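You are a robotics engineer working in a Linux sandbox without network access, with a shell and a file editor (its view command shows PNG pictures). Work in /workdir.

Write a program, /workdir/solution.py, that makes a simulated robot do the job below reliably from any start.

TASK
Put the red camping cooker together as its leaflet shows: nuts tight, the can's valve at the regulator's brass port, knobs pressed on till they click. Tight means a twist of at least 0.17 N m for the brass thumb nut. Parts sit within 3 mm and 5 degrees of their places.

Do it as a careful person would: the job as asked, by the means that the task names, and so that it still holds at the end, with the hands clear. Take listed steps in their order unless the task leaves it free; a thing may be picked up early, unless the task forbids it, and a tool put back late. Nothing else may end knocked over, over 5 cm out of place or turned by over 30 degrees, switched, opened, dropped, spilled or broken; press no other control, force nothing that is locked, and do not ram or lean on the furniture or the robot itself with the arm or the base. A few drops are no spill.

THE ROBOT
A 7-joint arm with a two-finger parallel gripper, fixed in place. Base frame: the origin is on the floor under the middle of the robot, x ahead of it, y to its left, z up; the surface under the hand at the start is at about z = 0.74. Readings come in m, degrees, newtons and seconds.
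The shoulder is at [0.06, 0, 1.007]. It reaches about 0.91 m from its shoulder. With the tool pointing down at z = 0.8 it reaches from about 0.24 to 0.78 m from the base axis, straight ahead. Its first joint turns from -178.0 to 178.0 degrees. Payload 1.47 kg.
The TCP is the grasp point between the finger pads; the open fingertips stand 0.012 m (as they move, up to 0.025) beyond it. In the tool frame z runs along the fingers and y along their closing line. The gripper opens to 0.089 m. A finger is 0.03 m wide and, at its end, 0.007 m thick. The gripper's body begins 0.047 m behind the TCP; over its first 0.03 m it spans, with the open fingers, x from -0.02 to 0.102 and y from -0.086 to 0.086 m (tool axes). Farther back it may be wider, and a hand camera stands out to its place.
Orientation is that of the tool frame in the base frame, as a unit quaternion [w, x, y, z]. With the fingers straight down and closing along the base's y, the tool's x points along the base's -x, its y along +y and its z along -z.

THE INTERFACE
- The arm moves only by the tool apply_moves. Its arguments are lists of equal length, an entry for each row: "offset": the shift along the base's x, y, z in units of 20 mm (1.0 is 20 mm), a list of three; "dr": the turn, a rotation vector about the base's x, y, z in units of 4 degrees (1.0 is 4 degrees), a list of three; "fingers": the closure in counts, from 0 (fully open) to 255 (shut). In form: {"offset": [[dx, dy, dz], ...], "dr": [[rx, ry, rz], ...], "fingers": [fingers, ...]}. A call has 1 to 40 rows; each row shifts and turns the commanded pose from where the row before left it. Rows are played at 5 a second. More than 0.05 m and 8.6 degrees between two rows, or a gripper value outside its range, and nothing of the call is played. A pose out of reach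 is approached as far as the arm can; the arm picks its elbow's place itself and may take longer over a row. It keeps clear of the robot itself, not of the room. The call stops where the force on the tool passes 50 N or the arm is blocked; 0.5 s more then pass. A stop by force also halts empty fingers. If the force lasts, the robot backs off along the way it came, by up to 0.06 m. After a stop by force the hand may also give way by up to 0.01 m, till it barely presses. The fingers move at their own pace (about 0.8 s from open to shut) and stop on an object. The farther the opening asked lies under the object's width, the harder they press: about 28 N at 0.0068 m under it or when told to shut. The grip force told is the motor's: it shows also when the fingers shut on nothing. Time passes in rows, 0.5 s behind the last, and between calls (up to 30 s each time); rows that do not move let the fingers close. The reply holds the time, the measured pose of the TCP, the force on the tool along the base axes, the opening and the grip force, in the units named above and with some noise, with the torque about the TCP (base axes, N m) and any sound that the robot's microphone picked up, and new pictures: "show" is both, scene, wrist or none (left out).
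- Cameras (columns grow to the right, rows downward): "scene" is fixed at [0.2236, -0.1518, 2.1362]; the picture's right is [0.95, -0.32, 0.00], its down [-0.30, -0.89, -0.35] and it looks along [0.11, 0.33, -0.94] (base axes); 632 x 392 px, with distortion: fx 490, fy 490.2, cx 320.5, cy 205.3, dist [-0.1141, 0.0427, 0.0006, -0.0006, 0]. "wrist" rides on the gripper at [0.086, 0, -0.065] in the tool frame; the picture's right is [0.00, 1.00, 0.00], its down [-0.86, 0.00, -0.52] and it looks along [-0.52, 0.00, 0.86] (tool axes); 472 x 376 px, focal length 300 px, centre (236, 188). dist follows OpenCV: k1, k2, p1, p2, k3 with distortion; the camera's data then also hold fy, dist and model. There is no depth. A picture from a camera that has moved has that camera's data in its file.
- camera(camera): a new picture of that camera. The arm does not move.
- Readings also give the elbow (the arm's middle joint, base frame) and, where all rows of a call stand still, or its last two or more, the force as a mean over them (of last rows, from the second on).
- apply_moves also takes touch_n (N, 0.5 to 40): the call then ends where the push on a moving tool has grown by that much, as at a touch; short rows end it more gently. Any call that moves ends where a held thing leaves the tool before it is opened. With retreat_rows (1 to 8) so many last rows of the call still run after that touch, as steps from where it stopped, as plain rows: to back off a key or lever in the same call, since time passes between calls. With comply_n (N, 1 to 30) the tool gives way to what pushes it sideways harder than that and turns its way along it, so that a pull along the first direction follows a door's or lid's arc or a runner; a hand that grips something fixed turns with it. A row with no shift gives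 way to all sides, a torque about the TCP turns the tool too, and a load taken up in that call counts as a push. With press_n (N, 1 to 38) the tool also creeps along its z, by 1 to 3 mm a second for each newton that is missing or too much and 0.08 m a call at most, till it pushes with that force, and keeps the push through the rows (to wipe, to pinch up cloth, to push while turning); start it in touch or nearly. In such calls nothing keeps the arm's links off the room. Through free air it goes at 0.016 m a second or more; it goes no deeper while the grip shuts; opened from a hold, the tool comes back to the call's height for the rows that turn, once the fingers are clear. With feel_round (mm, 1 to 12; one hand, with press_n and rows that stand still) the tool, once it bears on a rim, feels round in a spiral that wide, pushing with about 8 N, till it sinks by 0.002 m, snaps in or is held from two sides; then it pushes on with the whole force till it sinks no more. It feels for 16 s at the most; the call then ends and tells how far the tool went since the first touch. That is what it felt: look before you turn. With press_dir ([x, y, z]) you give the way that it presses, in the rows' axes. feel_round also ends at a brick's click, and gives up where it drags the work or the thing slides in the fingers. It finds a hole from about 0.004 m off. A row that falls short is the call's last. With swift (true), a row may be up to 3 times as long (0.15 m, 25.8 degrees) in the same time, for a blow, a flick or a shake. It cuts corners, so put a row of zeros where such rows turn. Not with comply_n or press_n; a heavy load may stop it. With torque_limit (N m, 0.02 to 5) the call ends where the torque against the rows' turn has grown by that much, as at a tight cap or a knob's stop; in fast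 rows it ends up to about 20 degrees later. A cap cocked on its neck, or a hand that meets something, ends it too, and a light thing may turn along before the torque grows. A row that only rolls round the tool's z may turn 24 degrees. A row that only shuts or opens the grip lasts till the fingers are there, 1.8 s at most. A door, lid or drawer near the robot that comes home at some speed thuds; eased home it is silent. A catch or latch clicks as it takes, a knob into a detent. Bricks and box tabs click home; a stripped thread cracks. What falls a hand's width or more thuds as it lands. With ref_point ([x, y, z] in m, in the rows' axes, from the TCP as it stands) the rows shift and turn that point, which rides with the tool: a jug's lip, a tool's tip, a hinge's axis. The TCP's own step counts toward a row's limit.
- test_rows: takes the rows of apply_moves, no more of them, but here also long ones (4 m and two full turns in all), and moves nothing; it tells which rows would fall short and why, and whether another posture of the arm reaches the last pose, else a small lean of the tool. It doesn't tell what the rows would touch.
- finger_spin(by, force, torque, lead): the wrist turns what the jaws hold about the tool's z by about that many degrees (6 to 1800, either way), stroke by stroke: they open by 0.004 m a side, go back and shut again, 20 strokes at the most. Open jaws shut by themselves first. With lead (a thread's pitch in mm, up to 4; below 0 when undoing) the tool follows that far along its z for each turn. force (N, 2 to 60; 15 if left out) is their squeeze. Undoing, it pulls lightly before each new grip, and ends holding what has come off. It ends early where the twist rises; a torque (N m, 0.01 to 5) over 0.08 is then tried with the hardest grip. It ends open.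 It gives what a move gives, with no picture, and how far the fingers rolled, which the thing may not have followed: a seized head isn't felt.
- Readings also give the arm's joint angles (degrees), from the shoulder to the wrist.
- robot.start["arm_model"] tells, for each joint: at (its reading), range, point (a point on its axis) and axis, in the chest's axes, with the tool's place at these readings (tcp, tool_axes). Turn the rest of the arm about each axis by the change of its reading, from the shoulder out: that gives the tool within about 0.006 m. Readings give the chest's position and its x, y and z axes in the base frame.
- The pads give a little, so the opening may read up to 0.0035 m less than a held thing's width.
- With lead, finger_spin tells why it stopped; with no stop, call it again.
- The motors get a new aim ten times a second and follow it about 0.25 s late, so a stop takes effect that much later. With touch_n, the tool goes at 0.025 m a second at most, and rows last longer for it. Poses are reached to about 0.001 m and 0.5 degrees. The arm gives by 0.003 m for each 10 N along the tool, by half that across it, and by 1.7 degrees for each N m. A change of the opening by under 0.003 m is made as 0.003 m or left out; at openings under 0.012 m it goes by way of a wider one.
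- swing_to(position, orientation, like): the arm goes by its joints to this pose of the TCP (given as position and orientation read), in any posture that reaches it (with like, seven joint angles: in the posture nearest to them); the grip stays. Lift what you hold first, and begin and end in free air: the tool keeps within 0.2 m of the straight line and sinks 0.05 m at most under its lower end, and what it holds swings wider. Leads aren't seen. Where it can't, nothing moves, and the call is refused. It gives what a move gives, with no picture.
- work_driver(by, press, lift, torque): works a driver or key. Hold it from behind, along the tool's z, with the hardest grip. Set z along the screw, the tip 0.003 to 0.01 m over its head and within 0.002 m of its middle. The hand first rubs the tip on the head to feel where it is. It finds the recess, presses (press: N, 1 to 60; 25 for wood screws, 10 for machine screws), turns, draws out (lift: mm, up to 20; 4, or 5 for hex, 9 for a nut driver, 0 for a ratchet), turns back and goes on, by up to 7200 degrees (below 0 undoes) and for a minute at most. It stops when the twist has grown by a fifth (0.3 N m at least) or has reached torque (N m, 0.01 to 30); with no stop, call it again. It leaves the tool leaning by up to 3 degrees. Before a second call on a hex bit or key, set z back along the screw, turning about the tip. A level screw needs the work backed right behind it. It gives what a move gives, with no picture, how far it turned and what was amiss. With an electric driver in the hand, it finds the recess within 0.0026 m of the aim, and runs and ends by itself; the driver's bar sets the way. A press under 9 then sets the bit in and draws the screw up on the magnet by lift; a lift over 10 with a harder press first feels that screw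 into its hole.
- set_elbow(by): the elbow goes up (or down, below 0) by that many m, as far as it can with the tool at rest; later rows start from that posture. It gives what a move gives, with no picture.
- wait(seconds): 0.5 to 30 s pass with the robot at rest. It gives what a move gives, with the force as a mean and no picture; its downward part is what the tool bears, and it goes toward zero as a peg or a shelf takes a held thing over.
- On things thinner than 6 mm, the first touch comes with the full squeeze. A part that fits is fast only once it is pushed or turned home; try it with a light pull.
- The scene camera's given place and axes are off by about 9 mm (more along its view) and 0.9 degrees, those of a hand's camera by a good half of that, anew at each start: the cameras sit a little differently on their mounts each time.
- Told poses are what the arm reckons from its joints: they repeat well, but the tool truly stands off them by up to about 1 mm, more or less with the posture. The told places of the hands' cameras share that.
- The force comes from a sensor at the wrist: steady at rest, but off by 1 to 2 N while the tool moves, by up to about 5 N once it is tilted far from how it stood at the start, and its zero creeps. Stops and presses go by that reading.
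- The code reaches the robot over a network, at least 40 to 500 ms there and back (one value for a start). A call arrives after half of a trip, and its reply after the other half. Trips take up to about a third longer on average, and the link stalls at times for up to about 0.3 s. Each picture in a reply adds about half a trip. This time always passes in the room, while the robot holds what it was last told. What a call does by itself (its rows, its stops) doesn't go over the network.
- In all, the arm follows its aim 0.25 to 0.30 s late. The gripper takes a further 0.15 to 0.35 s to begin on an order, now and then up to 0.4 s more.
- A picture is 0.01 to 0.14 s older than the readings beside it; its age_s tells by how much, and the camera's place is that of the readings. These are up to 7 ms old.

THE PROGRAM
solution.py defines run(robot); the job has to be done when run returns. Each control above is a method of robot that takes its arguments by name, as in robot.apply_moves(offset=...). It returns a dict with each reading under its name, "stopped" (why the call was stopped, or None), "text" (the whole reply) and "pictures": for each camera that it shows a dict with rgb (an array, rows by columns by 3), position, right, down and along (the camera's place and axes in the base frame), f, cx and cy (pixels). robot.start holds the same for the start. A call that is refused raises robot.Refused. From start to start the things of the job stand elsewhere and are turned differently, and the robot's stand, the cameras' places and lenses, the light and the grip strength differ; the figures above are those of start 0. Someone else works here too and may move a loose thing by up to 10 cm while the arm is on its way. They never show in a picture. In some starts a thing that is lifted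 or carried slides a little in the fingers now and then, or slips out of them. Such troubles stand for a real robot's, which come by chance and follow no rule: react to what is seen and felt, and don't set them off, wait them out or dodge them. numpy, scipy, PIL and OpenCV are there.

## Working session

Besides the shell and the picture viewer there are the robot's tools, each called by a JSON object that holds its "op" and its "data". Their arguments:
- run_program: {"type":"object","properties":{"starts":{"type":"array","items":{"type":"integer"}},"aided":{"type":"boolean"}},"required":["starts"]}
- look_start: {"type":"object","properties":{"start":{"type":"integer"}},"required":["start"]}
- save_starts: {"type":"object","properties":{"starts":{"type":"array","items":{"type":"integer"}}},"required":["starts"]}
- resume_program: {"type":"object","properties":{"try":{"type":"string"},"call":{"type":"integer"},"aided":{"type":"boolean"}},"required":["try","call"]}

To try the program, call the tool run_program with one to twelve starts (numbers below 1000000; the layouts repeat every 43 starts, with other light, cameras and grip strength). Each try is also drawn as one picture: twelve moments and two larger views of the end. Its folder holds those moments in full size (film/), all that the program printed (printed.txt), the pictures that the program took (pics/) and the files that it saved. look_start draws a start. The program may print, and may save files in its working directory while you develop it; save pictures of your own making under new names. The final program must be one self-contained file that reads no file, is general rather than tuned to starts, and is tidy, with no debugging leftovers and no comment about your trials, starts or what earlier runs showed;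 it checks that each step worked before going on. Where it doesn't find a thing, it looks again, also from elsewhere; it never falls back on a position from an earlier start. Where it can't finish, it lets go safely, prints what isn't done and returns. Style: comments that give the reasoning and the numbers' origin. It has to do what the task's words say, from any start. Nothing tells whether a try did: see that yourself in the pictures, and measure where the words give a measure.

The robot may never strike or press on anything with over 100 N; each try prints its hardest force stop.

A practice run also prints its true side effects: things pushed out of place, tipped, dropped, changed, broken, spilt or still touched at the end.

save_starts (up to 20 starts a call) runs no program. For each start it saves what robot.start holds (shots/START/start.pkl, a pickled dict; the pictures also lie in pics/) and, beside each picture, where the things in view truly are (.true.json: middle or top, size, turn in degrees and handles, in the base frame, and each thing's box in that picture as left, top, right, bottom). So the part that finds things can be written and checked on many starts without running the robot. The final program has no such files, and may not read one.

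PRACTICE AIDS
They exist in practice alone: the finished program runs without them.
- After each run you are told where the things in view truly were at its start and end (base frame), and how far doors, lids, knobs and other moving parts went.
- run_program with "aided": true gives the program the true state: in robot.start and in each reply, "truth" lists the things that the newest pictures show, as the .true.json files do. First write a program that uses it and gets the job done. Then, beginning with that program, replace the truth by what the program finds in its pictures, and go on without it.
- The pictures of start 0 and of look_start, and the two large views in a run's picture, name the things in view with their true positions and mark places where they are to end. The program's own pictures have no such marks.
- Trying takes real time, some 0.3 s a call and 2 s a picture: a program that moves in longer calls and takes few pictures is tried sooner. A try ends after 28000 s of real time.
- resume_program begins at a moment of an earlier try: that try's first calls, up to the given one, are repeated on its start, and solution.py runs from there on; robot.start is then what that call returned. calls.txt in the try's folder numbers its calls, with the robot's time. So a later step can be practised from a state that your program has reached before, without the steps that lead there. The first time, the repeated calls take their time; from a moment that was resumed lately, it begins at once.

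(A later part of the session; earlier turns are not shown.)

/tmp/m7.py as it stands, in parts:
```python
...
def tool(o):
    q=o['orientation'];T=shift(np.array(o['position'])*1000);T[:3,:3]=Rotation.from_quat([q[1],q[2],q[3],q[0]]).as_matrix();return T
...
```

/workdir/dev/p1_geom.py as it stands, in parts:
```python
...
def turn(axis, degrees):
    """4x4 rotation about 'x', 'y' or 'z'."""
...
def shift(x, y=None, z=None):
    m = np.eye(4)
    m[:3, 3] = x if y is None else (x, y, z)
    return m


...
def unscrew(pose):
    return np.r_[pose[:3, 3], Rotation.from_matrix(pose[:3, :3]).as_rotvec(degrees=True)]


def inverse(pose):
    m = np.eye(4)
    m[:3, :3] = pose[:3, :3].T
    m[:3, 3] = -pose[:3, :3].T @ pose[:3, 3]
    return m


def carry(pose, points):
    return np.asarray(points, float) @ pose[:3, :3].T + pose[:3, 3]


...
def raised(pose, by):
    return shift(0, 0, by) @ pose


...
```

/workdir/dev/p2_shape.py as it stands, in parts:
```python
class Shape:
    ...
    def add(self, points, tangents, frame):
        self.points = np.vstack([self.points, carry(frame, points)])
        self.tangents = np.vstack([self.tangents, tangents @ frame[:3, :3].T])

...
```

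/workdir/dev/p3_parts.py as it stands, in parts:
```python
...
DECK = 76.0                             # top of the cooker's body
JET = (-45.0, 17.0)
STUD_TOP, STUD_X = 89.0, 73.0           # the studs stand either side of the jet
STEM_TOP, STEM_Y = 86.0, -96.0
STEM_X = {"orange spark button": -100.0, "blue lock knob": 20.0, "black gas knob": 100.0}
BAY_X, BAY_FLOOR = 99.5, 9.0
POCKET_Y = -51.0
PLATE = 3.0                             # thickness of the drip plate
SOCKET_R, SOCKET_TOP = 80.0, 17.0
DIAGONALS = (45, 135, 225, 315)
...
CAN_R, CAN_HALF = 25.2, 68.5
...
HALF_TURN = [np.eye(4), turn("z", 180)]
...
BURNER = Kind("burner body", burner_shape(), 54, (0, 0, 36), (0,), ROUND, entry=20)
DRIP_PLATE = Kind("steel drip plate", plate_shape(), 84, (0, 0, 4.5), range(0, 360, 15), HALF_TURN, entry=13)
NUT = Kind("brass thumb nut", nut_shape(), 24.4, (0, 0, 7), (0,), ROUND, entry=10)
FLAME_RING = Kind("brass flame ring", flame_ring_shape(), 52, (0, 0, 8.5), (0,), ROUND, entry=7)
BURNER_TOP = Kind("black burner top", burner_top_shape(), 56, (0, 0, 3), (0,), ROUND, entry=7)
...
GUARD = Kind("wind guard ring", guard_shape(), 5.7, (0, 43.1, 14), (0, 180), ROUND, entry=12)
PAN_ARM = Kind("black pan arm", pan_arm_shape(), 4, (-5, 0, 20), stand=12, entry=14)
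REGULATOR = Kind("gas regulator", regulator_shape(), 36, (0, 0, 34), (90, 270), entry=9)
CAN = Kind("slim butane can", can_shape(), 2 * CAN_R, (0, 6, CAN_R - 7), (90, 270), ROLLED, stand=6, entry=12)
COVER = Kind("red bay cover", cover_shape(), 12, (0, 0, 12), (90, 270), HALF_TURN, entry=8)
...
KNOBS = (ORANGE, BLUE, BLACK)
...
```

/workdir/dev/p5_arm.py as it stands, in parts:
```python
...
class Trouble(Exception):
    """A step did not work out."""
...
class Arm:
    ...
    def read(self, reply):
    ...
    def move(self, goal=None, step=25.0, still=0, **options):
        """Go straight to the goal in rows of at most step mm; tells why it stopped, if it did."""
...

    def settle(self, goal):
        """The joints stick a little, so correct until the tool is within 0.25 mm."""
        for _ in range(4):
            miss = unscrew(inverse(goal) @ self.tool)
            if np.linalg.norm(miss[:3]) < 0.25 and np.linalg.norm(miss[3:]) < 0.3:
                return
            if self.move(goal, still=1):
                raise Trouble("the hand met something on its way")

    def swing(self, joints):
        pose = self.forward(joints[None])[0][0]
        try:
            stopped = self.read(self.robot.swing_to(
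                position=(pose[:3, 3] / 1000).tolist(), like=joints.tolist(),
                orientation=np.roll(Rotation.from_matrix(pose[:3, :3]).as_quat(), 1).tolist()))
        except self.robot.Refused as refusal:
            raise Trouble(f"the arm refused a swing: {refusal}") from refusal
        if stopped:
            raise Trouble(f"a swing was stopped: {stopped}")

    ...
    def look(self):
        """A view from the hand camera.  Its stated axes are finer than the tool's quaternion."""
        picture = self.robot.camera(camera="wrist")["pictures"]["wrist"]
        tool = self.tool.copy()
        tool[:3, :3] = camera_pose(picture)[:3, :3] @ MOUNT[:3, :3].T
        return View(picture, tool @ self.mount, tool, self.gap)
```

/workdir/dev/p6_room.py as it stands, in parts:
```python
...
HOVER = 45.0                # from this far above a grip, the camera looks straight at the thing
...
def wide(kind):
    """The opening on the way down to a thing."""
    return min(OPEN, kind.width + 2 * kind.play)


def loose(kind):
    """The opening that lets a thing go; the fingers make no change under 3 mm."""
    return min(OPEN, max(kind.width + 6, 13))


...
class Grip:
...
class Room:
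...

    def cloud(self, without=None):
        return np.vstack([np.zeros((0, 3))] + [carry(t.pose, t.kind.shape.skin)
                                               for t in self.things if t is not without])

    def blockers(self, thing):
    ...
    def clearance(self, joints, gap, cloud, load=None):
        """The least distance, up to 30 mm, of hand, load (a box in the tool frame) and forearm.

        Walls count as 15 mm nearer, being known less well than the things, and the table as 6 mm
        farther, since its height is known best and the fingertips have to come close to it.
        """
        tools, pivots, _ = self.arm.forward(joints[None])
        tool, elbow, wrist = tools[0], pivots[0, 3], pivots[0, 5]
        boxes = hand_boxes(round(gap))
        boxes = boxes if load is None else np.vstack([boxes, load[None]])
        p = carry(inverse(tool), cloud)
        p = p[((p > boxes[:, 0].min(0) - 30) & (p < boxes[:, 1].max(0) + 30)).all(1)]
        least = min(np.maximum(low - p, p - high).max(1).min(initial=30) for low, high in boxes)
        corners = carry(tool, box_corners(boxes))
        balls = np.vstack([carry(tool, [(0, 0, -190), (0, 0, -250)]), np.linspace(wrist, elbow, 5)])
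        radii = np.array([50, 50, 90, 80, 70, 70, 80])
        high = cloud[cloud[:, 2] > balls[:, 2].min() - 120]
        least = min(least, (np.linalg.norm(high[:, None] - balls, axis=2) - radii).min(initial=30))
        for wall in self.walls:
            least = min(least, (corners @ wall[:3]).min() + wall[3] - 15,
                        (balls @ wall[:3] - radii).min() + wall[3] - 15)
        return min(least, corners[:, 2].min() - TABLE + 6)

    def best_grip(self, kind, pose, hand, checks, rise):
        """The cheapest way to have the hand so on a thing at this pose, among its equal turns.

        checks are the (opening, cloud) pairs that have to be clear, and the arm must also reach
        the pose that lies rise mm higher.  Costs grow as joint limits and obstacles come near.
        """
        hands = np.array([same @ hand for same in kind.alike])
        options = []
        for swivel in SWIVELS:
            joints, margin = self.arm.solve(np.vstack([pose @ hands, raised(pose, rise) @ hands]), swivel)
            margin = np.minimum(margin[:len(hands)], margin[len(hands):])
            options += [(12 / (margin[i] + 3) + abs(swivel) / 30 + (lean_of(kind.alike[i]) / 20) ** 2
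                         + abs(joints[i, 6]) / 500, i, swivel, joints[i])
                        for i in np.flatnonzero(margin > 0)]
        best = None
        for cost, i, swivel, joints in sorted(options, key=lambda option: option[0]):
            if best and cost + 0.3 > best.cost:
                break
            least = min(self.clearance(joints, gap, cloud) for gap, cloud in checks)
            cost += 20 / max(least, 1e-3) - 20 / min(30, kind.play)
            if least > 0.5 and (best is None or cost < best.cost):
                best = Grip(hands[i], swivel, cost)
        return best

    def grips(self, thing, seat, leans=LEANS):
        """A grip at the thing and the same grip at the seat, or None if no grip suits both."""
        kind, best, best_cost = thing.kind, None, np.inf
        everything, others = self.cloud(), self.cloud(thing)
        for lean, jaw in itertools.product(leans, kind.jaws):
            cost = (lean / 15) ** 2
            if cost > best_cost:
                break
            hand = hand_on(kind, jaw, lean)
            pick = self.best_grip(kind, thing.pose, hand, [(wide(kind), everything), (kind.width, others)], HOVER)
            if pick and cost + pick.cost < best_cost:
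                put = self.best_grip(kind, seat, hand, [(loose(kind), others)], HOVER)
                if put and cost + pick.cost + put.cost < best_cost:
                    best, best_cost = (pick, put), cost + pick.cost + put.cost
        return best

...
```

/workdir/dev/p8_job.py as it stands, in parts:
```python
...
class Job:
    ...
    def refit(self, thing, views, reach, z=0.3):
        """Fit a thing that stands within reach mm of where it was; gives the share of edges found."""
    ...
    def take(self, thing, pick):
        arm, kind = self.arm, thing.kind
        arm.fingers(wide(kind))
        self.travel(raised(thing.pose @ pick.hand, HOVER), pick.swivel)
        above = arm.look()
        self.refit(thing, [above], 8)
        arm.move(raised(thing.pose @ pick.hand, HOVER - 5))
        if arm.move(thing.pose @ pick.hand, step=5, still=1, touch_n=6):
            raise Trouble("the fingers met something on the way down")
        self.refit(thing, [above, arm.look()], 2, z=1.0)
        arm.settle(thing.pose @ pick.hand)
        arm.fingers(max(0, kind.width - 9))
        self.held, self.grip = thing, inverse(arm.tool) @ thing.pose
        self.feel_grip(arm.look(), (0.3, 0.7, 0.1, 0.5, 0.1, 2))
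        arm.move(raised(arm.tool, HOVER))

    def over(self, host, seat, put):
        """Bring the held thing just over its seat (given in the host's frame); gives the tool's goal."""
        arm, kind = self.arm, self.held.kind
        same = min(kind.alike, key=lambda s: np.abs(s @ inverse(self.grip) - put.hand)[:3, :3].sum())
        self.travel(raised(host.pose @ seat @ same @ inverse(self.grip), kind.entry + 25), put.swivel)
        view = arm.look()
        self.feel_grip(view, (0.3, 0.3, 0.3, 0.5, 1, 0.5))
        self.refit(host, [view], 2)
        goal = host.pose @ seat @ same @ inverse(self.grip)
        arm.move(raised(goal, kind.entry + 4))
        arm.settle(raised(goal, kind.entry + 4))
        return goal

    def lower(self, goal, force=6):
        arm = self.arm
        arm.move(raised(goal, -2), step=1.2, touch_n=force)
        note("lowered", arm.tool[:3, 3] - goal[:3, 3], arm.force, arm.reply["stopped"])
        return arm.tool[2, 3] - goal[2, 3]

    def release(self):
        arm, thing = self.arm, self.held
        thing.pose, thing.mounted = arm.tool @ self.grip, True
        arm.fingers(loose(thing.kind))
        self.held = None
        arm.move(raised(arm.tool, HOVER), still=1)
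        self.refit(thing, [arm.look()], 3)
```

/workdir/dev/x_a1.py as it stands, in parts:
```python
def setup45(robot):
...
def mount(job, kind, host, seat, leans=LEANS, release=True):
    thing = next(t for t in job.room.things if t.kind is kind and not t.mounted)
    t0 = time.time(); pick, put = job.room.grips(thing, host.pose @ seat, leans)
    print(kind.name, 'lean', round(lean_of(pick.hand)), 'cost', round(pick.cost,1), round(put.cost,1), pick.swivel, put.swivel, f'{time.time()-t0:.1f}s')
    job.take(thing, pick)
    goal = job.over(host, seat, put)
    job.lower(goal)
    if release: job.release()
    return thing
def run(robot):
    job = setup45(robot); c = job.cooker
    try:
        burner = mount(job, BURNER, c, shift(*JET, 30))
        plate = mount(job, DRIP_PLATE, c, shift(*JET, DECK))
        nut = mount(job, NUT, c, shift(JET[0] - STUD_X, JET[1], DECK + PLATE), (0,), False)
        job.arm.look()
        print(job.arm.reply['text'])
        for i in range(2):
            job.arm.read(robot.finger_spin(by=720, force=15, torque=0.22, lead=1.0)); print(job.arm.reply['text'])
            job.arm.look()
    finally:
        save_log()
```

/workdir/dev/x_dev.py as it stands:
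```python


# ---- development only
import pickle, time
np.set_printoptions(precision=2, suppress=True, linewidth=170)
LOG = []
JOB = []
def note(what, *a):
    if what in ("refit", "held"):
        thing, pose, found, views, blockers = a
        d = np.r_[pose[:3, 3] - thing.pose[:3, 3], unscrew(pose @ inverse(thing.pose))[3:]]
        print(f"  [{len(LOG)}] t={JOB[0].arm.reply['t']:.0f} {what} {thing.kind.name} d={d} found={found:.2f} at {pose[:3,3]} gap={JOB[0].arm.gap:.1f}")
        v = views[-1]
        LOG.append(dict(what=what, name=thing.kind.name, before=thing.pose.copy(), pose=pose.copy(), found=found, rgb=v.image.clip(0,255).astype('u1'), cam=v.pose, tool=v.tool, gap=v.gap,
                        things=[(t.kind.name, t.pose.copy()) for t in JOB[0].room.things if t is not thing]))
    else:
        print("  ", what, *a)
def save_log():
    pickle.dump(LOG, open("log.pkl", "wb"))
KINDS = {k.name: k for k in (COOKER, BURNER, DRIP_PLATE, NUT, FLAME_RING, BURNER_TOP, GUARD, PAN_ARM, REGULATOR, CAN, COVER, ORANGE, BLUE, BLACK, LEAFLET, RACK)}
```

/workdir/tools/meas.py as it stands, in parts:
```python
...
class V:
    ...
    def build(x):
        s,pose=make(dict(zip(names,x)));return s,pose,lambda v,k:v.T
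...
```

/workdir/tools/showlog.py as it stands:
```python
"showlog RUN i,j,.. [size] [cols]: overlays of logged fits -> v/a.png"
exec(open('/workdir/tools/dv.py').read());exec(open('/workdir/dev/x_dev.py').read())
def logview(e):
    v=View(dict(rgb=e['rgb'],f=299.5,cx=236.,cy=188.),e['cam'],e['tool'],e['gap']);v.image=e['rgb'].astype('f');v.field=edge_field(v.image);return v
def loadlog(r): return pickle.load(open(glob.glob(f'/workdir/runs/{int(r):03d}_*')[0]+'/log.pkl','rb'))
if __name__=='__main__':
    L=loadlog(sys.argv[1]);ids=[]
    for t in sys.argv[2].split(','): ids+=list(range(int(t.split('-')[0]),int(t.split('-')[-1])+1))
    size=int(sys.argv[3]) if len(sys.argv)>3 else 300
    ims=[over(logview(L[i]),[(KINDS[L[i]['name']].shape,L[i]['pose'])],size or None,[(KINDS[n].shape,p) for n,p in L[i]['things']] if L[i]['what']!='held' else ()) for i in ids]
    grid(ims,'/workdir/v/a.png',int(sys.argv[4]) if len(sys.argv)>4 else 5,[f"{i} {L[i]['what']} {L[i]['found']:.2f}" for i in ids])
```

View /workdir/v/a.png

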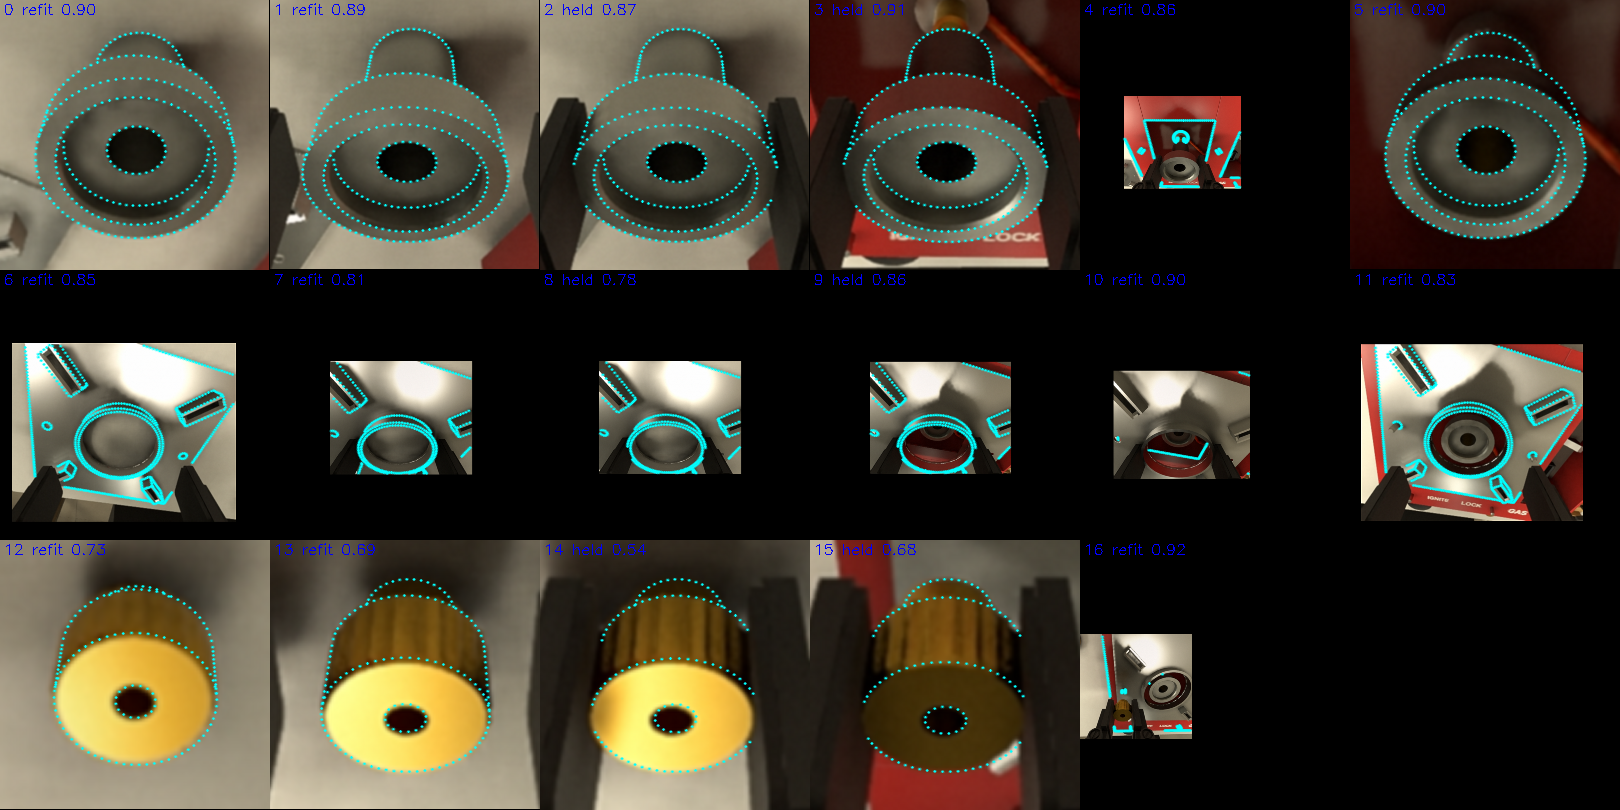

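```bash
cd /workdir
python3 - <<'E'
p='/workdir/dev/p6_room.py';s=open(p).read()
s=s.replace('''    def cloud(self, without=None):
        return np.vstack([np.zeros((0, 3))] + [carry(t.pose, t.kind.shape.skin)
                                               for t in self.things if t is not without])
''','''    def cloud(self, without=None, near=None):
        """Surface points of the things; near a pose, only those that a hand there could reach."""
        points = np.vstack([np.zeros((0, 3))] + [carry(t.pose, t.kind.shape.skin)
                                                 for t in self.things if t is not without])
        if near is not None:
            away, up = np.linalg.norm(points[:, :2] - near[:2, 3], axis=1), points[:, 2] - near[2, 3]
            points = points[(up > -12) & (away < 110 + 3 * np.maximum(up, 0))]
        return points
''')
s=s.replace('''        least = min(np.maximum(low - p, p - high).max(1).min(initial=30) for low, high in boxes)
''','''        x, y, z = np.abs(p.T[:, None] - boxes.mean(1).T[..., None]) - np.ptp(boxes, axis=1).T[..., None] / 2
        least = np.maximum(np.maximum(x, y), z).min(initial=30)
''')
s=s.replace('''            if best and cost + 0.3 > best.cost:
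                break
            least = min(self.clearance(joints, gap, cloud) for gap, cloud in checks)
            cost += 20 / max(least, 1e-3) - 20 / min(30, kind.play)
            if least > 0.5 and (best is None or cost < best.cost):
                best = Grip(hands[i], swivel, cost)
''','''            if (best and cost + 0.3 > best.cost) or i in tried:
                continue
            tried.add(i)
            least = min(self.clearance(joints, gap, cloud) for gap, cloud in checks)
            cost += max(0, 12 / max(least, 1e-3) - 2)
            if least > 0.5 and (best is None or cost < best.cost):
                best = Grip(hands[i], swivel, cost)
''').replace('''        best = None
        for cost, i, swivel''','''        best, tried = None, set()
        for cost, i, swivel''')
s=s.replace('''        everything, others = self.cloud(), self.cloud(thing)
''','''        at_thing = [(wide(kind), self.cloud(near=thing.pose)), (kind.width, self.cloud(thing, thing.pose))]
        at_seat = [(loose(kind), self.cloud(thing, seat))]
''').replace("[(wide(kind), everything), (kind.width, others)]","at_thing").replace("[(loose(kind), others)]","at_seat")
open(p,'w').write(s)
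p='/workdir/dev/p5_arm.py';s=open(p).read()
a=s.index("    def settle(");b=s.index("    def swing(")
s=s[:a]+s[b:]
open(p,'w').write(s)
p='/workdir/dev/p3_parts.py';s=open(p).read()
s=s.replace("range(0, 360, 15), HALF_TURN, entry=13","range(0, 180, 15), HALF_TURN, entry=13")
open(p,'w').write(s)
p='/workdir/dev/p8_job.py';s=open(p).read()
s=s.replace('''        arm.move(raised(thing.pose @ pick.hand, HOVER - 5))
        if arm.move(thing.pose @ pick.hand, step=5, still=1, touch_n=6):
            raise Trouble("the fingers met something on the way down")
        self.refit(thing, [above, arm.look()], 2, z=1.0)
        arm.settle(thing.pose @ pick.hand)
''','''        for height in (HOVER - 12, 6, 0):
            if arm.move(raised(thing.pose @ pick.hand, height), step=5, still=1, touch_n=6):
                raise Trouble("the fingers met something on the way down")
            note("miss", arm.tool[:3, 3] - raised(thing.pose @ pick.hand, height)[:3, 3], unscrew(inverse(arm.tool) @ thing.pose @ pick.hand)[3:])
        self.refit(thing, [above, arm.look()], 2, z=1.0)
''')
s=s.replace("(0.3, 0.7, 0.1, 0.5, 0.1, 2))","(0.3, 0.7, 0.1, 0.01, 0.01, 2))").replace("(0.3, 0.3, 0.3, 0.5, 1, 0.5))","(0.3, 0.3, 0.3, 0.01, 0.01, 0.1))")
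s=s.replace('''        arm.move(raised(goal, kind.entry + 4))
        arm.settle(raised(goal, kind.entry + 4))
''','''        for height in (12, 4):
            arm.move(raised(goal, kind.entry + height), step=8, still=1)
            note("miss", arm.tool[:3, 3] - raised(goal, kind.entry + height)[:3, 3], unscrew(inverse(arm.tool) @ goal)[3:])
''').replace('''arm.force, arm.reply["stopped"])''','''arm.force, (arm.reply["stopped"] or "")[:18])''')
open(p,'w').write(s)
p='/workdir/dev/x_a1.py';s=open(p).read()
s=s[:s.index("def run(robot)")]
s=s.replace("    job.lower(goal)\n","    job.lower(goal); job.goal = goal\n")
s+='''def extra(job):
    r = job.arm.reply
    print('   ', job.arm.tool[:3,3] - job.goal[:3,3], job.arm.force, r['wrist_torque'], {k: r[k] for k in r if k not in ('text','t','position','orientation','wrist_force','mean force','wrist_torque','joint angles','elbow','chest position','chest axes','pictures','truth')})
def run(robot):
    job = setup45(robot); c = job.cooker; arm = job.arm
    try:
        burner = mount(job, BURNER, c, shift(*JET, 30))
        plate = mount(job, DRIP_PLATE, c, shift(*JET, DECK))
        for sx in (-1, 1):
            nut = mount(job, NUT, c, shift(JET[0] + sx * STUD_X, JET[1], DECK + PLATE), (0,), False)
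            for i in range(3):
                arm.read(robot.finger_spin(by=1800, force=15, torque=0.22, lead=1.0)); extra(job)
                if arm.reply['fingers rolled'] < 1700: break
            nut.pose = c.pose @ shift(JET[0] + sx * STUD_X, JET[1], DECK + PLATE); nut.mounted = True; job.held = None
            arm.opening = 36; arm.move(raised(arm.tool, HOVER), still=1); job.refit(nut, [arm.look()], 2, z=2)
        flame = mount(job, FLAME_RING, burner, shift(0, 0, 47.3))
        mount(job, BURNER_TOP, flame, shift(0, 0, 12.2))
        mount(job, GUARD, plate, shift(0, 0, PLATE))
        for a in DIAGONALS:
            mount(job, PAN_ARM, plate, turn('z', a) @ shift(SOCKET_R, 0, PLATE))
        mount(job, REGULATOR, c, shift(BAY_X, POCKET_Y, BAY_FLOOR))
        CAN.tips = (0, 6, CAN_R - 4)
        mount(job, CAN, c, shift(BAY_X, 35.5, 19))
        mount(job, COVER, c, shift(BAY_X, 21, DECK - 8))
        for k in KNOBS:
            mount(job, k, c, shift(STEM_X[k.name], STEM_Y, DECK), release=False)
            for f in (12, 20, 30):
                job.lower(raised(job.goal, -2), f); extra(job)
            job.release()
    finally:
        save_log()
'''
open(p,'w').write(s)
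E
sed -i 's/^job=setup45/CAN.tips=(0,6,CAN_R-4);job=setup45/; s/shift(99.5,35.5,18)/shift(99.5,35.5,19)/' /tmp/t2.py; python3 /tmp/t2.py | cut -c1-130; ./build.sh dev/x_dev.py dev/x_a1.py
```

```text
['red camping cooker', 'burner body', 'brass flame ring', 'black burner top', 'steel drip plate', 'wind guard ring', 'black pan ar
burner body 0 [(np.float64(0.3), 0), (np.float64(0.2), 0)] 0.1 0.1 2 [ 19.   9.   0. 128.  -0.  43.  -6.]
steel drip plate 0 [(np.float64(3.2), 0), (np.float64(0.3), 0)] 1.8 0.1 2 [ 40.   0.   0. 148.  -0.  32.  28.]
brass thumb nut 0 [(np.float64(1.4), 0), (np.float64(0.2), 0)] 0.2 0.2 4 [-18. -22.   0. 167.  -0.  35.  52.]
brass flame ring 20 [(np.float64(0.4), 0), (np.float64(3.6), 0)] 0.8 0.1 3 [ 21.  29.   0. 106. -28.  45. -83.]
black burner top 20 [(np.float64(0.7), 0), (np.float64(3.9), 0)] 0.9 0.2 3 [ 14. -14.   0. 159. -10.  54. -18.]
wind guard ring 0 [(np.float64(0.3), 0), (np.float64(6.1), 0)] 2.6 0.1 3 [25. 32.  0. 97.  0. 51. -4.]
black pan arm 0 [(np.float64(0.4), 0), (np.float64(0.4), 0)] 0.2 0.2 4 [-53.  -2.   0. 142.  -0.  40.  37.]
gas regulator 0 [(np.float64(0.3), 0), (np.float64(0.3), 0)] 0.1 0.0 1 [-59.   9.   0. 128.  -0.  43. -38.]
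slim butane can 12 [(np.float64(0.8), 0), (np.float64(3.0), 0)] 0.5 0.4 3 [-39.  45.   0.  75. -13.  55. -21.]
red bay cover 0 [(np.float64(4.5), 0), (np.float64(0.2), 0)] 0.4 0.0 1 [-28.  40.   0.  83.   0.  57. -22.]
orange spark button 0 [(np.float64(0.5), 0), (np.float64(2.2), 0)] 0.6 0.1 2 [-54.  22.   0. 116.  -0.  42.   6.]
blue lock knob 0 [(np.float64(0.3), 0), (np.float64(1.2), 0)] 0.4 0.0 3 [-56.  30.   0. 103.  -0.  47. -56.]
```

{"op": "run_program", "data": {"starts": [45]}}

```text
start 45: the program ran to its end; ended at 674 s after 401 calls; force stops 0; side effects: none; picture: runs/010_start45/film.png
truly, at the start (base frame, m): red camping cooker middle [0.514, -0.08, 0.784], turned -92.0 degrees; burner body middle [0.499, 0.151, 0.767], turned -80.0 degrees; brass flame ring middle [0.62, 0.151, 0.749], turned -116.0 degrees; black burner top middle [0.296, 0.028, 0.748], turned -81.0 degrees; steel drip plate middle [0.35, 0.24, 0.748], turned -93.0 degrees; wind guard ring middle [0.575, 0.29, 0.754], turned 119.0 degrees; black pan arm middle [0.301, -0.308, 0.774], turned -90.0 degrees; black pan arm middle [0.343, -0.308, 0.774], turned -90.0 degrees; black pan arm middle [0.385, -0.307, 0.774], turned -90.0 degrees; black pan arm middle [0.427, -0.307, 0.774], turned -90.0 degrees; gas regulator middle [0.301, -0.396, 0.767], turned -111.0 degrees; slim butane can middle [0.563, -0.454, 0.771], turned -101.0 degrees; red bay cover middle [0.618, -0.3, 0.753], turned -96.0 degrees; brass thumb nut middle [0.322, -0.084, 0.751], turned 5.0 degrees; brass thumb nut middle [0.306, -0.135, 0.751], turned 73.0 degrees; black gas knob middle [0.417, -0.407, 0.75], turned -88.0 degrees
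truly, at the end (base frame, m): red camping cooker middle [0.514, -0.08, 0.784], turned -92.0 degrees; burner body middle [0.533, -0.036, 0.797], turned -106.0 degrees; black burner top middle [0.533, -0.037, 0.837], turned -107.0 degrees; steel drip plate middle [0.531, -0.037, 0.824], turned -91.0 degrees; wind guard ring middle [0.532, -0.037, 0.833], turned 89.0 degrees; black pan arm middle [0.573, -0.08, 0.841], turned -46.0 degrees; black pan arm middle [0.575, 0.005, 0.841], turned 44.0 degrees; black pan arm middle [0.49, 0.007, 0.841], turned 134.0 degrees; black pan arm middle [0.484, -0.082, 0.841], turned -136.0 degrees; red bay cover middle [0.527, -0.18, 0.829], turned -94.0 degrees; brass thumb nut middle [0.534, 0.037, 0.833], turned 100.0 degrees; brass thumb nut middle [0.53, -0.109, 0.833], turned 152.0 degrees; black gas knob middle [0.413, -0.177, 0.831], turned 44.0 degrees; orange spark button middle [0.421, 0.022, 0.826], turned -41.0 degrees; blue lock knob middle [0.418, -0.098, 0.829], turned -135.0 degrees; pan arm holder middle [0.365, -0.309, 0.752], turned -90.0 degrees
0.28  0.13 -0.   -0.    0.  ] found=0.72 at [417.09 -96.86 816.27] gap=31.9
black gas knob lean 20 cost 0.3 3.7 0 0 0.8s
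  [96] t=644 refit black gas knob d=[ 0.18  0.28  0.05 -0.   -0.   -0.  ] found=0.73 at [ 417.18 -406.72  740.05] gap=49.2
   miss [ 0.39  0.54 -0.15] [-0.01 -0.04  0.04]
   miss [ 0.19 -0.26  0.35] [-0.03 -0.03 -0.06]
   miss [-0.71 -0.56  0.15] [-0.03 -0.03 -0.06]
  [97] t=648 refit black gas knob d=[-0.16 -0.16  0.37 -0.    0.    0.  ] found=0.71 at [ 417.02 -406.88  740.42] gap=49.2
  [98] t=651 held black gas knob d=[ 0.2  -0.04  0.05  0.05  0.05 -0.18] found=0.65 at [ 417.28 -406.93  740.47] gap=34.1
  [99] t=658 held black gas knob d=[ 0.    0.07  0.09  0.   -0.    0.  ] found=0.74 at [ 415.72 -177.04  851.26] gap=34.1
  [100] t=658 refit red camping cooker d=[ 0.06 -0.08 -0.1   0.   -0.   -0.06] found=1.00 at [514.61 -80.1  740.12] gap=34.1
   miss [ 0.07  0.3  -0.46] [ 0.03 -0.01  0.1 ]
   miss [-0.73  0.2   0.44] [ 0.03 -0.01  0.1 ]
   lowered [ 0.47 -0.   10.34] [-0.2  0.1  0.8] stopped in row 7: 
   lowered [ 0.67 -0.3  12.04] [-0.2  0.   0.7] stopped in row 6: 
    [ 0.67 -0.3  10.04] [-0.2  0.   0.7] [-0.02, -0.04, 0.0] {'stopped': "stopped in row 6: the force on the tool changed by as much as was asked; the commanded pose now lies on the row's line, as far along as the tool got", 'finger_gap': 0.0341, 'grip_force': 25.5, "joints allow a turn about the tool's z of": [190.0, -160.0], 'stopped in row 6': "the force on the tool changed by as much as was asked; the commanded pose now lies on the row's line, as far along as the tool got"}
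   lowered [ 0.57 -0.1  12.04] [-0.8  0.1  0.9] stopped in row 9: 
    [ 0.57 -0.1  10.04] [-0.8  0.1  0.9] [0.02, -0.08, -0.01] {'stopped': "stopped in row 9: the force on the tool changed by as much as was asked; the commanded pose now lies on the row's line, as far along as the tool got", 'finger_gap': 0.0341, 'grip_force': 24.7, "joints allow a turn about the tool's z of": [190.0, -160.0], 'stopped in row 9': "the force on the tool changed by as much as was asked; the commanded pose now lies on the row's line, as far along as the tool got"}
   lowered [ 1.57 -0.3   8.54] [-7.7  3.3 24.1] 
    [ 1.57 -0.3   6.54] [-7.7  3.3 24.1] [0.12, 0.13, -0.03] {'stopped': None, 'finger_gap': 0.0341, 'grip_force': 25.0, "joints allow a turn about the tool's z of": [190.0, -160.0]}
  [101] t=673 refit black gas knob d=[-1.73  0.2  -0.35 -0.   -0.    0.  ] found=0.47 at [ 415.4  -177.38  822.31] gap=39.1
```

```bash
cd /workdir; grep -v "miss" runs/010_start45/printed.txt | sed -e 's/ at \[.*gap/ gap/' -e 's/  */ /g' | cut -c1-330 | tail -n +16
```

```text
 [11] t=66 refit steel drip plate d=[-0.04 -0.46 -0.38 -0. -0. 0.11] found=0.88 gap=88.8
brass thumb nut lean 0 cost 1.4 0.2 0 0 0.1s
 [12] t=73 refit brass thumb nut d=[-0.01 0.13 -0.08 -0. -0. -0. ] found=0.69 gap=40.8
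 [13] t=78 refit brass thumb nut d=[ 0.17 0.1 0.08 -0. -0. -0. ] found=0.62 gap=40.8
 [14] t=80 held brass thumb nut d=[ 0.23 0.3 0.02 -0. -0. -0.02] found=0.50 gap=24.0
 [15] t=88 held brass thumb nut d=[ 0.06 0.14 -0.12 0. -0. 0. ] found=0.59 gap=24.0
 [16] t=88 refit red camping cooker d=[ 0.18 0.06 -0.08 -0. 0. -0.17] found=0.98 gap=24.0
 lowered [ 0.23 -0.1 8.16] [-0.7 -0.5 -0.4] stopped in row 9: 
 [-0.47 -0.5 5.46] [-0.2 -0.53 0.36] [0.06, -0.03, -0.01] {'stopped': None, 'finger_gap': 0.0372, 'grip_force': 0.0, 'fingers rolled': 1050.0, 'strokes': 7}
 [17] t=158 refit brass thumb nut d=[0.85 0.56 2.02 0. 0. 0. ] found=0.74 gap=37.2
brass thumb nut lean 0 cost 1.2 0.2 0 0 0.1s
 [18] t=165 refit brass thumb nut d=[ 0.2 -0.09 -0.07 -0. -0. -0. ] found=0.67 gap=40.1
 [19] t=170 refit brass thumb nut d=[ 0.1 -0.2 0.43 -0. -0. 0. ] found=0.67 gap=40.1
 [20] t=172 held brass thumb nut d=[ 0.1 0.19 -0.01 -0. -0. 0.04] found=0.65 gap=24.7
 [21] t=178 held brass thumb nut d=[-0.16 -0.01 -0.1 -0. -0. 0. ] found=0.72 gap=24.7
 [22] t=178 refit red camping cooker d=[-0.48 0.04 -0.13 -0. -0. 0.04] found=0.91 gap=24.7
 lowered [-0.11 0.3 5.94] [-0.1 -0.1 0.2] stopped in row 10:
 [ 0.29 -0.1 2.64] [-0.15 -0.31 0.05] [0.05, -0.02, 0.0] {'stopped': None, 'finger_gap': 0.0372, 'grip_force': 0.0, 'fingers rolled': 1050.0, 'strokes': 7}
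 [23] t=248 refit brass thumb nut d=[ 0.58 -0.18 2.04 0. 0. 0. ] found=0.83 gap=37.2
brass flame ring lean 20 cost 0.3 4.2 0 0 1.1s
 [24] t=258 refit brass flame ring d=[-0.31 -0.2 -0.04 -0. -0. 0. ] found=0.89 gap=67.9
 [25] t=263 refit brass flame ring d=[-0.01 0.06 0.03 -0. -0. -0. ] found=0.87 gap=67.9
 [26] t=265 held brass flame ring d=[-0.02 -0.12 -0.01 -0.09 -0.01 0.25] found=0.82 gap=52.1
 [27] t=272 held brass flame ring d=[ 0.08 0.07 0.11 0. 0. -0. ] found=0.75 gap=52.1
 [28] t=272 refit burner body d=[-0.37 -0.13 -0.04 0. -0. 0. ] found=0.63 gap=52.1
 lowered [-0.39 -0.61 -0.58] [-0.9 -0.7 3.5] 
 [29] t=281 refit brass flame ring d=[ 0.05 -0.39 0.26 0. 0. -0. ] found=0.81 gap=58.3
black burner top lean 20 cost 0.7 4.4 0 0 1.1s
 [30] t=288 refit black burner top d=[-0.46 -0.31 -0.08 0. -0. -0. ] found=0.89 gap=72.5
 [31] t=293 refit black burner top d=[ 0.28 0.08 0.33 0. -0. -0. ] found=0.81 gap=72.5
 [32] t=295 held black burner top d=[-0.3 0.27 0.07 0.33 0.27 1.16] found=0.85 gap=55.7
 [33] t=301 held black burner top d=[0.1 0.05 0.15 0. 0. 0.01] found=0.79 gap=55.7
 [34] t=301 refit brass flame ring d=[0.66 0.12 0.15 0. 0. 0. ] found=0.90 gap=55.7
 lowered [-0.16 0.64 -0.23] [-0.4 -0.5 2.8] 
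 [35] t=309 refit black burner top d=[ 0.65 0.15 -0.15 0. -0. 0. ] found=0.91 gap=61.9
wind guard ring lean 0 cost 0.3 6.1 0 0 2.9s
 [36] t=318 refit wind guard ring d=[-0.36 0.85 -0.06 0. -0. -0. ] found=0.87 gap=22.1
 [37] t=323 refit wind guard ring d=[ 0.01 -0.02 0.11 -0. -0. -0. ] found=0.83 gap=22.1
 [38] t=325 held wind guard ring d=[-0.7 -0.03 0.13 0. 0. 0.8 ] found=0.70 gap=5.3
 [39] t=332 held wind guard ring d=[ 0.03 -0.02 -0.03 -0. -0. -0. ] found=0.76 gap=5.3
 [40] t=332 refit steel drip plate d=[-0.09 0.46 -0.14 -0. -0. -0.08] found=0.87 gap=5.3
 lowered [ 0.13 -0.75 2.72] [ 0.1 -0.6 -0.5] stopped in row 15:
 [41] t=341 refit wind guard ring d=[ 0.19 -0.85 -0.04 -0. 0. -0. ] found=0.44 gap=12.7
black pan arm lean 0 cost 0.4 0.4 0 0 0.2s
 [42] t=347 refit black pan arm d=[ 1.14 4.9 0.03 0. -0. 1.17] found=0.79 gap=19.9
 [43] t=353 refit black pan arm d=[ 0.05 1.58 0.21 -0. -0. -0.1 ] found=0.80 gap=19.9
 [44] t=355 held black pan arm d=[ 0.37 0.04 0. 0. 0. -0.32] found=0.43 gap=4.1
 [45] t=360 held black pan arm d=[-0.08 -0.05 -0.01 0. -0. 0.02] found=0.63 gap=4.1
 [46] t=360 refit steel drip plate d=[ 0.16 -0.3 0.15 -0. 0. 0.03] found=0.90 gap=4.1
 lowered [ 1.16 -0.37 14.04] [-0.7 0.1 1. ] stopped in row 8: 
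 [47] t=367 refit black pan arm d=[ 1.34 -3.1 -0.01 0. -0. 0.06] found=0.71 gap=12.7
black pan arm lean 0 cost 0.4 0.4 0 0 0.2s
 [48] t=373 refit black pan arm d=[2.01 5.41 0.01 0. 0. 0.96] found=0.80 gap=19.9
 [49] t=379 refit black pan arm d=[-0.09 0.5 -0.17 -0. -0. -0.02] found=0.80 gap=19.9
 [50] t=381 held black pan arm d=[-0.22 -0. 0. 0. -0. -0.43] found=0.50 gap=4.1
 [51] t=388 held black pan arm d=[-0. 0. -0.01 0. 0. 0.02] found=0.45 gap=4.1
 [52] t=388 refit steel drip plate d=[-0.33 0.04 -0.2 -0. -0. 0.03] found=0.83 gap=4.1
 lowered [ 0.87 0.32 13.65] [-0.3 -0.4 0.7] stopped in row 9: 
 [53] t=396 refit black pan arm d=[ 1.57 0.89 -0.01 0. 0. 0.4 ] found=0.63 gap=12.7
black pan arm lean 0 cost 0.4 0.7 0 0 0.2s
 [54] t=403 refit black pan arm d=[ 2.24 4.8 -0.03 -0. -0. 1. ] found=0.81 gap=19.9
 [55] t=408 refit black pan arm d=[ 0.01 2.16 -0.27 -0. -0. -0.09] found=0.79 gap=19.9
 [56] t=410 held black pan arm d=[ 0.09 0.03 0. -0. 0. 0.39] found=0.54 gap=4.1
 [57] t=420 held black pan arm d=[-0.26 -0.21 -0.02 -0. 0. 0.03] found=0.75 gap=4.1
 [58] t=420 refit steel drip plate d=[ 1.3 -0.04 0.94 -0. 0. -0.04] found=0.82 gap=4.1
 lowered [ 0.92 -0.31 12.87] [-0.5 -0.4 0.7] stopped in row 9: 
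 [59] t=427 refit black pan arm d=[ 0.18 -2.14 -0.03 -0. 0. 1.85] found=0.62 gap=12.7
black pan arm lean 0 cost 0.3 0.7 0 0 0.2s
 [60] t=436 refit black pan arm d=[ 2.04 1.07 -0.03 -0. 0. 0.18] found=0.76 gap=19.9
 [61] t=441 refit black pan arm d=[-0.09 2.05 -1.47 -0. -0. 0.09] found=0.63 gap=19.9
 [62] t=443 held black pan arm d=[-0.21 0.03 0. -0. 0. 0.43] found=0.66 gap=4.1
 [63] t=449 held black pan arm d=[-0.03 0.05 -0.02 -0. -0. 0.01] found=0.86 gap=4.1
 [64] t=449 refit steel drip plate d=[-1.07 -0.02 -0.58 -0. 0. 0.01] found=0.88 gap=4.1
 lowered [ 0.04 0.17 -1.94] [ 0.4 -0.2 0.3] 
 [65] t=459 refit black pan arm d=[-0.49 -0.74 -0.01 -0. -0. -0.51] found=0.69 gap=12.7
gas regulator lean 0 cost 0.3 0.3 0 0 0.1s
 [66] t=467 refit gas regulator d=[-0.1 0.35 0. -0. 0. 0.5 ] found=0.92 gap=52.1
 [67] t=472 refit gas regulator d=[ 0.18 0. 0.36 -0. 0. 0.02] found=0.92 gap=52.1
 [68] t=474 held gas regulator d=[-0.01 0.19 0.02 -0. 0. -0.23] found=0.90 gap=36.0
 [69] t=482 held gas regulator d=[0.14 0.03 0.05 0. 0. 0.01] found=0.80 gap=36.0
 [70] t=482 refit red camping cooker d=[-0.06 0.24 0.44 -0. -0. -0.01] found=0.83 gap=36.0
 lowered [ 0.53 -0.02 2.68] [-0.1 -0.1 0.5] stopped in row 12:
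 [71] t=491 refit gas regulator d=[ 0.11 -0.01 0.31 -0. 0. 0.23] found=0.73 gap=42.5
slim butane can lean 16 cost 1.9 14.9 0 0 1.0s
 [72] t=499 refit slim butane can d=[-0.46 0.61 0.19 -0. -0. 0.48] found=0.79 gap=66.5
 [73] t=504 refit slim butane can d=[ 0.11 0.09 0.3 -0. -0. -0.02] found=0.79 gap=66.5
 [74] t=506 held slim butane can d=[-0.2 0.72 -0.02 -0.02 -0.02 -0.1 ] found=0.74 gap=49.9
 [75] t=514 held slim butane can d=[ 0.2 0.02 0.21 0. -0. 0. ] found=0.76 gap=49.9
 [76] t=514 refit red camping cooker d=[-0.09 0.04 0.04 -0. -0. 0.01] found=0.93 gap=49.9
 lowered [0.77 0.19 2.79] [0.2 0.2 0.1] stopped in row 16:
 [77] t=523 refit slim butane can d=[ 0.32 -0.02 0.01 -0. -0. 0.21] found=0.76 gap=56.4
red bay cover lean 0 cost 4.5 0.2 0 0 0.4s
 [78] t=530 refit red bay cover d=[ 0.08 -0.26 -0.52 0. 0. -0.04] found=0.81 gap=27.6
 [79] t=535 refit red bay cover d=[-0.53 0.07 -0.03 0. -0. 0.02] found=0.65 gap=27.6
 [80] t=537 held red bay cover d=[-0.07 -0.2 0.05 -0. -0. 0.07] found=0.54 gap=13.9
 [81] t=543 held red bay cover d=[-0. -0.03 0.1 0. -0. 0. ] found=0.55 gap=13.9
 [82] t=543 refit red camping cooker d=[-1.21 -0.06 -0.03 -0. -0. -2.64] found=0.75 gap=13.9
 lowered [0.21 0.47 7.35] [-0.6 -0.2 0.9] stopped in row 8: 
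 [83] t=550 refit red bay cover d=[-0.65 -0.18 -0.38 0. 0. 0.05] found=0.76 gap=18.5
orange spark button lean 0 cost 0.5 2.2 0 0 0.7s
 [84] t=558 refit orange spark button d=[ 0.18 0.3 -0.14 -0. 0. 0. ] found=0.91 gap=38.4
 [85] t=563 refit orange spark button d=[ 0.03 -0.17 0.58 -0. -0. -0. ] found=0.86 gap=38.4
 [86] t=565 held orange spark button d=[-0.03 0.04 0.01 -0. 0. 0.01] found=0.85 gap=22.1
 [87] t=578 held orange spark button d=[-0.08 0.05 -0.06 -0. -0. 0. ] found=0.83 gap=22.1
 [88] t=578 refit red camping cooker d=[ 1.77 -0.18 -0.05 -0. -0. 2.58] found=0.98 gap=22.1
 lowered [0.36 0.36 9.38] [-0.4 -0.4 0.6] stopped in row 8: 
 lowered [ 0.56 0.26 11.48] [ 0. -0.8 0.1] stopped in row 6: 
 [0.56 0.26 9.48] [ 0. -0.8 0.1] [0.12, -0.01, 0.0] {'stopped': "stopped in row 6: the force on the tool changed by as much as was asked; the commanded pose now lies on the row's line, as far along as the tool got", 'finger_gap': 0.0221, 'grip_force': 24.1, "joints allow a turn about the tool's z of": [170.0, -190.0], 'stopped i
 lowered [1.76 0.26 7.68] [ 0.4 -0.1 -0.1] stopped in row 12:
 [1.76 0.26 5.68] [ 0.4 -0.1 -0.1] [0.05, -0.06, 0.0] {'stopped': "stopped in row 12: the force on the tool changed by as much as was asked; the commanded pose now lies on the row's line, as far along as the tool got", 'finger_gap': 0.0221, 'grip_force': 24.5, "joints allow a turn about the tool's z of": [170.0, -180.0], 'stoppe
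 lowered [ 1.56 -0.04 5.98] [-2.5 0.1 15. ] 
 [ 1.56 -0.04 3.98] [-2.5 0.1 15. ] [0.04, -0.03, 0.01] {'stopped': None, 'finger_gap': 0.0221, 'grip_force': 23.4, "joints allow a turn about the tool's z of": [170.0, -180.0]}
 [89] t=594 refit orange spark button d=[ 0.06 -0.14 -0.22 -0. 0. -0. ] found=0.83 gap=28.1
blue lock knob lean 0 cost 0.3 1.2 0 0 0.4s
 [90] t=606 refit blue lock knob d=[-0.05 -0.3 -0.12 -0. -0. -0. ] found=0.74 gap=42.0
 [91] t=612 refit blue lock knob d=[ 0.05 0.04 0.34 -0. -0. 0. ] found=0.65 gap=42.0
 [92] t=614 held blue lock knob d=[-0.32 0.24 0.05 -0. -0. 0.05] found=0.65 gap=26.9
 [93] t=620 held blue lock knob d=[-0.07 0.08 0.17 -0. -0. 0. ] found=0.67 gap=26.9
 [94] t=620 refit red camping cooker d=[ 0.03 -0.2 -0.09 0. -0. -0.14] found=0.95 gap=26.9
 lowered [ 0.12 -0.03 9.22] [ 0. -0.3 0.2] stopped in row 8: 
 lowered [-0.08 -0.03 3.52] [-0.3 -0.3 0.8] stopped in row 12:
 [-0.08 -0.03 1.52] [-0.3 -0.3 0.8] [0.06, -0.04, 0.0] {'stopped': "stopped in row 12: the force on the tool changed by as much as was asked; the commanded pose now lies on the row's line, as far along as the tool got", 'finger_gap': 0.0269, 'grip_force': 25.4, "joints allow a turn about the tool's z of": [190.0, -160.0], 'stopp
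 lowered [ 0.02 -0.03 3.42] [-5.3 1.4 12.1] 
 [ 0.02 -0.03 1.42] [-5.3 1.4 12.1] [0.04, 0.13, 0.0] {'stopped': None, 'finger_gap': 0.0269, 'grip_force': 25.0, "joints allow a turn about the tool's z of": [190.0, -160.0]}
 lowered [1.02 0.07 1.92] [-8.8 2.6 20.8] 
 [ 1.02 0.07 -0.08] [-8.8 2.6 20.8] [0.1, 0.16, 0.0] {'stopped': None, 'finger_gap': 0.0269, 'grip_force': 25.6, "joints allow a turn about the tool's z of": [190.0, -160.0]}
 [95] t=635 refit blue lock knob d=[-1.82 0.28 0.13 -0. -0. 0. ] found=0.72 gap=31.9
black gas knob lean 20 cost 0.3 3.7 0 0 0.8s
 [96] t=644 refit black gas knob d=[ 0.18 0.28 0.05 -0. -0. -0. ] found=0.73 gap=49.2
 [97] t=648 refit black gas knob d=[-0.16 -0.16 0.37 -0. 0. 0. ] found=0.71 gap=49.2
 [98] t=651 held black gas knob d=[ 0.2 -0.04 0.05 0.05 0.05 -0.18] found=0.65 gap=34.1
 [99] t=658 held black gas knob d=[ 0. 0.07 0.09 0. -0. 0. ] found=0.74 gap=34.1
 [100] t=658 refit red camping cooker d=[ 0.06 -0.08 -0.1 0. -0. -0.06] found=1.00 gap=34.1
 lowered [ 0.47 -0. 10.34] [-0.2 0.1 0.8] stopped in row 7: 
 lowered [ 0.67 -0.3 12.04] [-0.2 0. 0.7] stopped in row 6: 
 [ 0.67 -0.3 10.04] [-0.2 0. 0.7] [-0.02, -0.04, 0.0] {'stopped': "stopped in row 6: the force on the tool changed by as much as was asked; the commanded pose now lies on the row's line, as far along as the tool got", 'finger_gap': 0.0341, 'grip_force': 25.5, "joints allow a turn about the tool's z of": [190.0, -160.0], 'stopped
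 lowered [ 0.57 -0.1 12.04] [-0.8 0.1 0.9] stopped in row 9: 
 [ 0.57 -0.1 10.04] [-0.8 0.1 0.9] [0.02, -0.08, -0.01] {'stopped': "stopped in row 9: the force on the tool changed by as much as was asked; the commanded pose now lies on the row's line, as far along as the tool got", 'finger_gap': 0.0341, 'grip_force': 24.7, "joints allow a turn about the tool's z of": [190.0, -160.0], 'stopp
 lowered [ 1.57 -0.3 8.54] [-7.7 3.3 24.1] 
 [ 1.57 -0.3 6.54] [-7.7 3.3 24.1] [0.12, 0.13, -0.03] {'stopped': None, 'finger_gap': 0.0341, 'grip_force': 25.0, "joints allow a turn about the tool's z of": [190.0, -160.0]}
 [101] t=673 refit black gas knob d=[-1.73 0.2 -0.35 -0. -0. 0. ] found=0.47 gap=39.1
```

```bash
cd /workdir
grep -io ".\{30\}\(click\|sound\|heard\).\{40\}" runs/010_start45/printed.txt | head; grep miss runs/010_start45/printed.txt | head -40 | sed 's/ *miss//; s/\] .*/]/' | paste - - - - -; python3 tools/showlog.py 10 42-47,60-65 260 6
```

```text
 [-0.23 -0.86 -0.39]	 [-0.43  0.04  0.71]	 [-0.13  0.04  0.01]	 [-0.28  0.56 -0.43]	 [ 0.22 -0.04  0.67]
 [ 0.07 -0.31  0.86]	 [-0.43 -0.21 -0.44]	 [0.67 0.89 0.06]	 [-0.7   0.29  0.53]	 [ 0.    0.39 -0.37]
 [ 0.21 -0.13 -0.12]	 [-0.09 -0.23 -0.32]	 [0.61 0.77 0.88]	 [-0.27 -0.4   0.06]	 [ 0.13  0.   -0.24]
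 [-0.7  -0.51 -0.13]	 [0.4  0.79 0.17]	 [-0.2  -0.21 -0.13]	 [ 0.09 -0.8   0.44]	 [-0.11  0.3   0.14]
 [ 0.21 -0.09  0.08]	 [ 0.81  0.61 -0.02]	 [-0.69 -0.39  0.08]	 [-0.89  0.39  0.42]	 [ 0.61 -0.11 -0.08]
 [-0.23  0.2  -0.02]	 [-0.03  0.8   0.28]	 [-0.53 -0.4  -0.32]	 [-0.46  0.14 -0.53]	 [-0.46  0.24  0.57]
 [ 0.17 -0.55 -0.8 ]	 [-0.03  0.55  0.3 ]	 [ 0.07 -0.55  0.6 ]	 [-0.27 -0.05  0.12]	 [-0.67 -0.25 -0.18]
 [-0.34 -0.3   0.11]	 [ 0.26 -0.1  -0.49]	 [ 0.46 -0.3   0.41]	 [ 0.06  0.53 -0.16]	 [ 0.56 -0.37  0.34]
```

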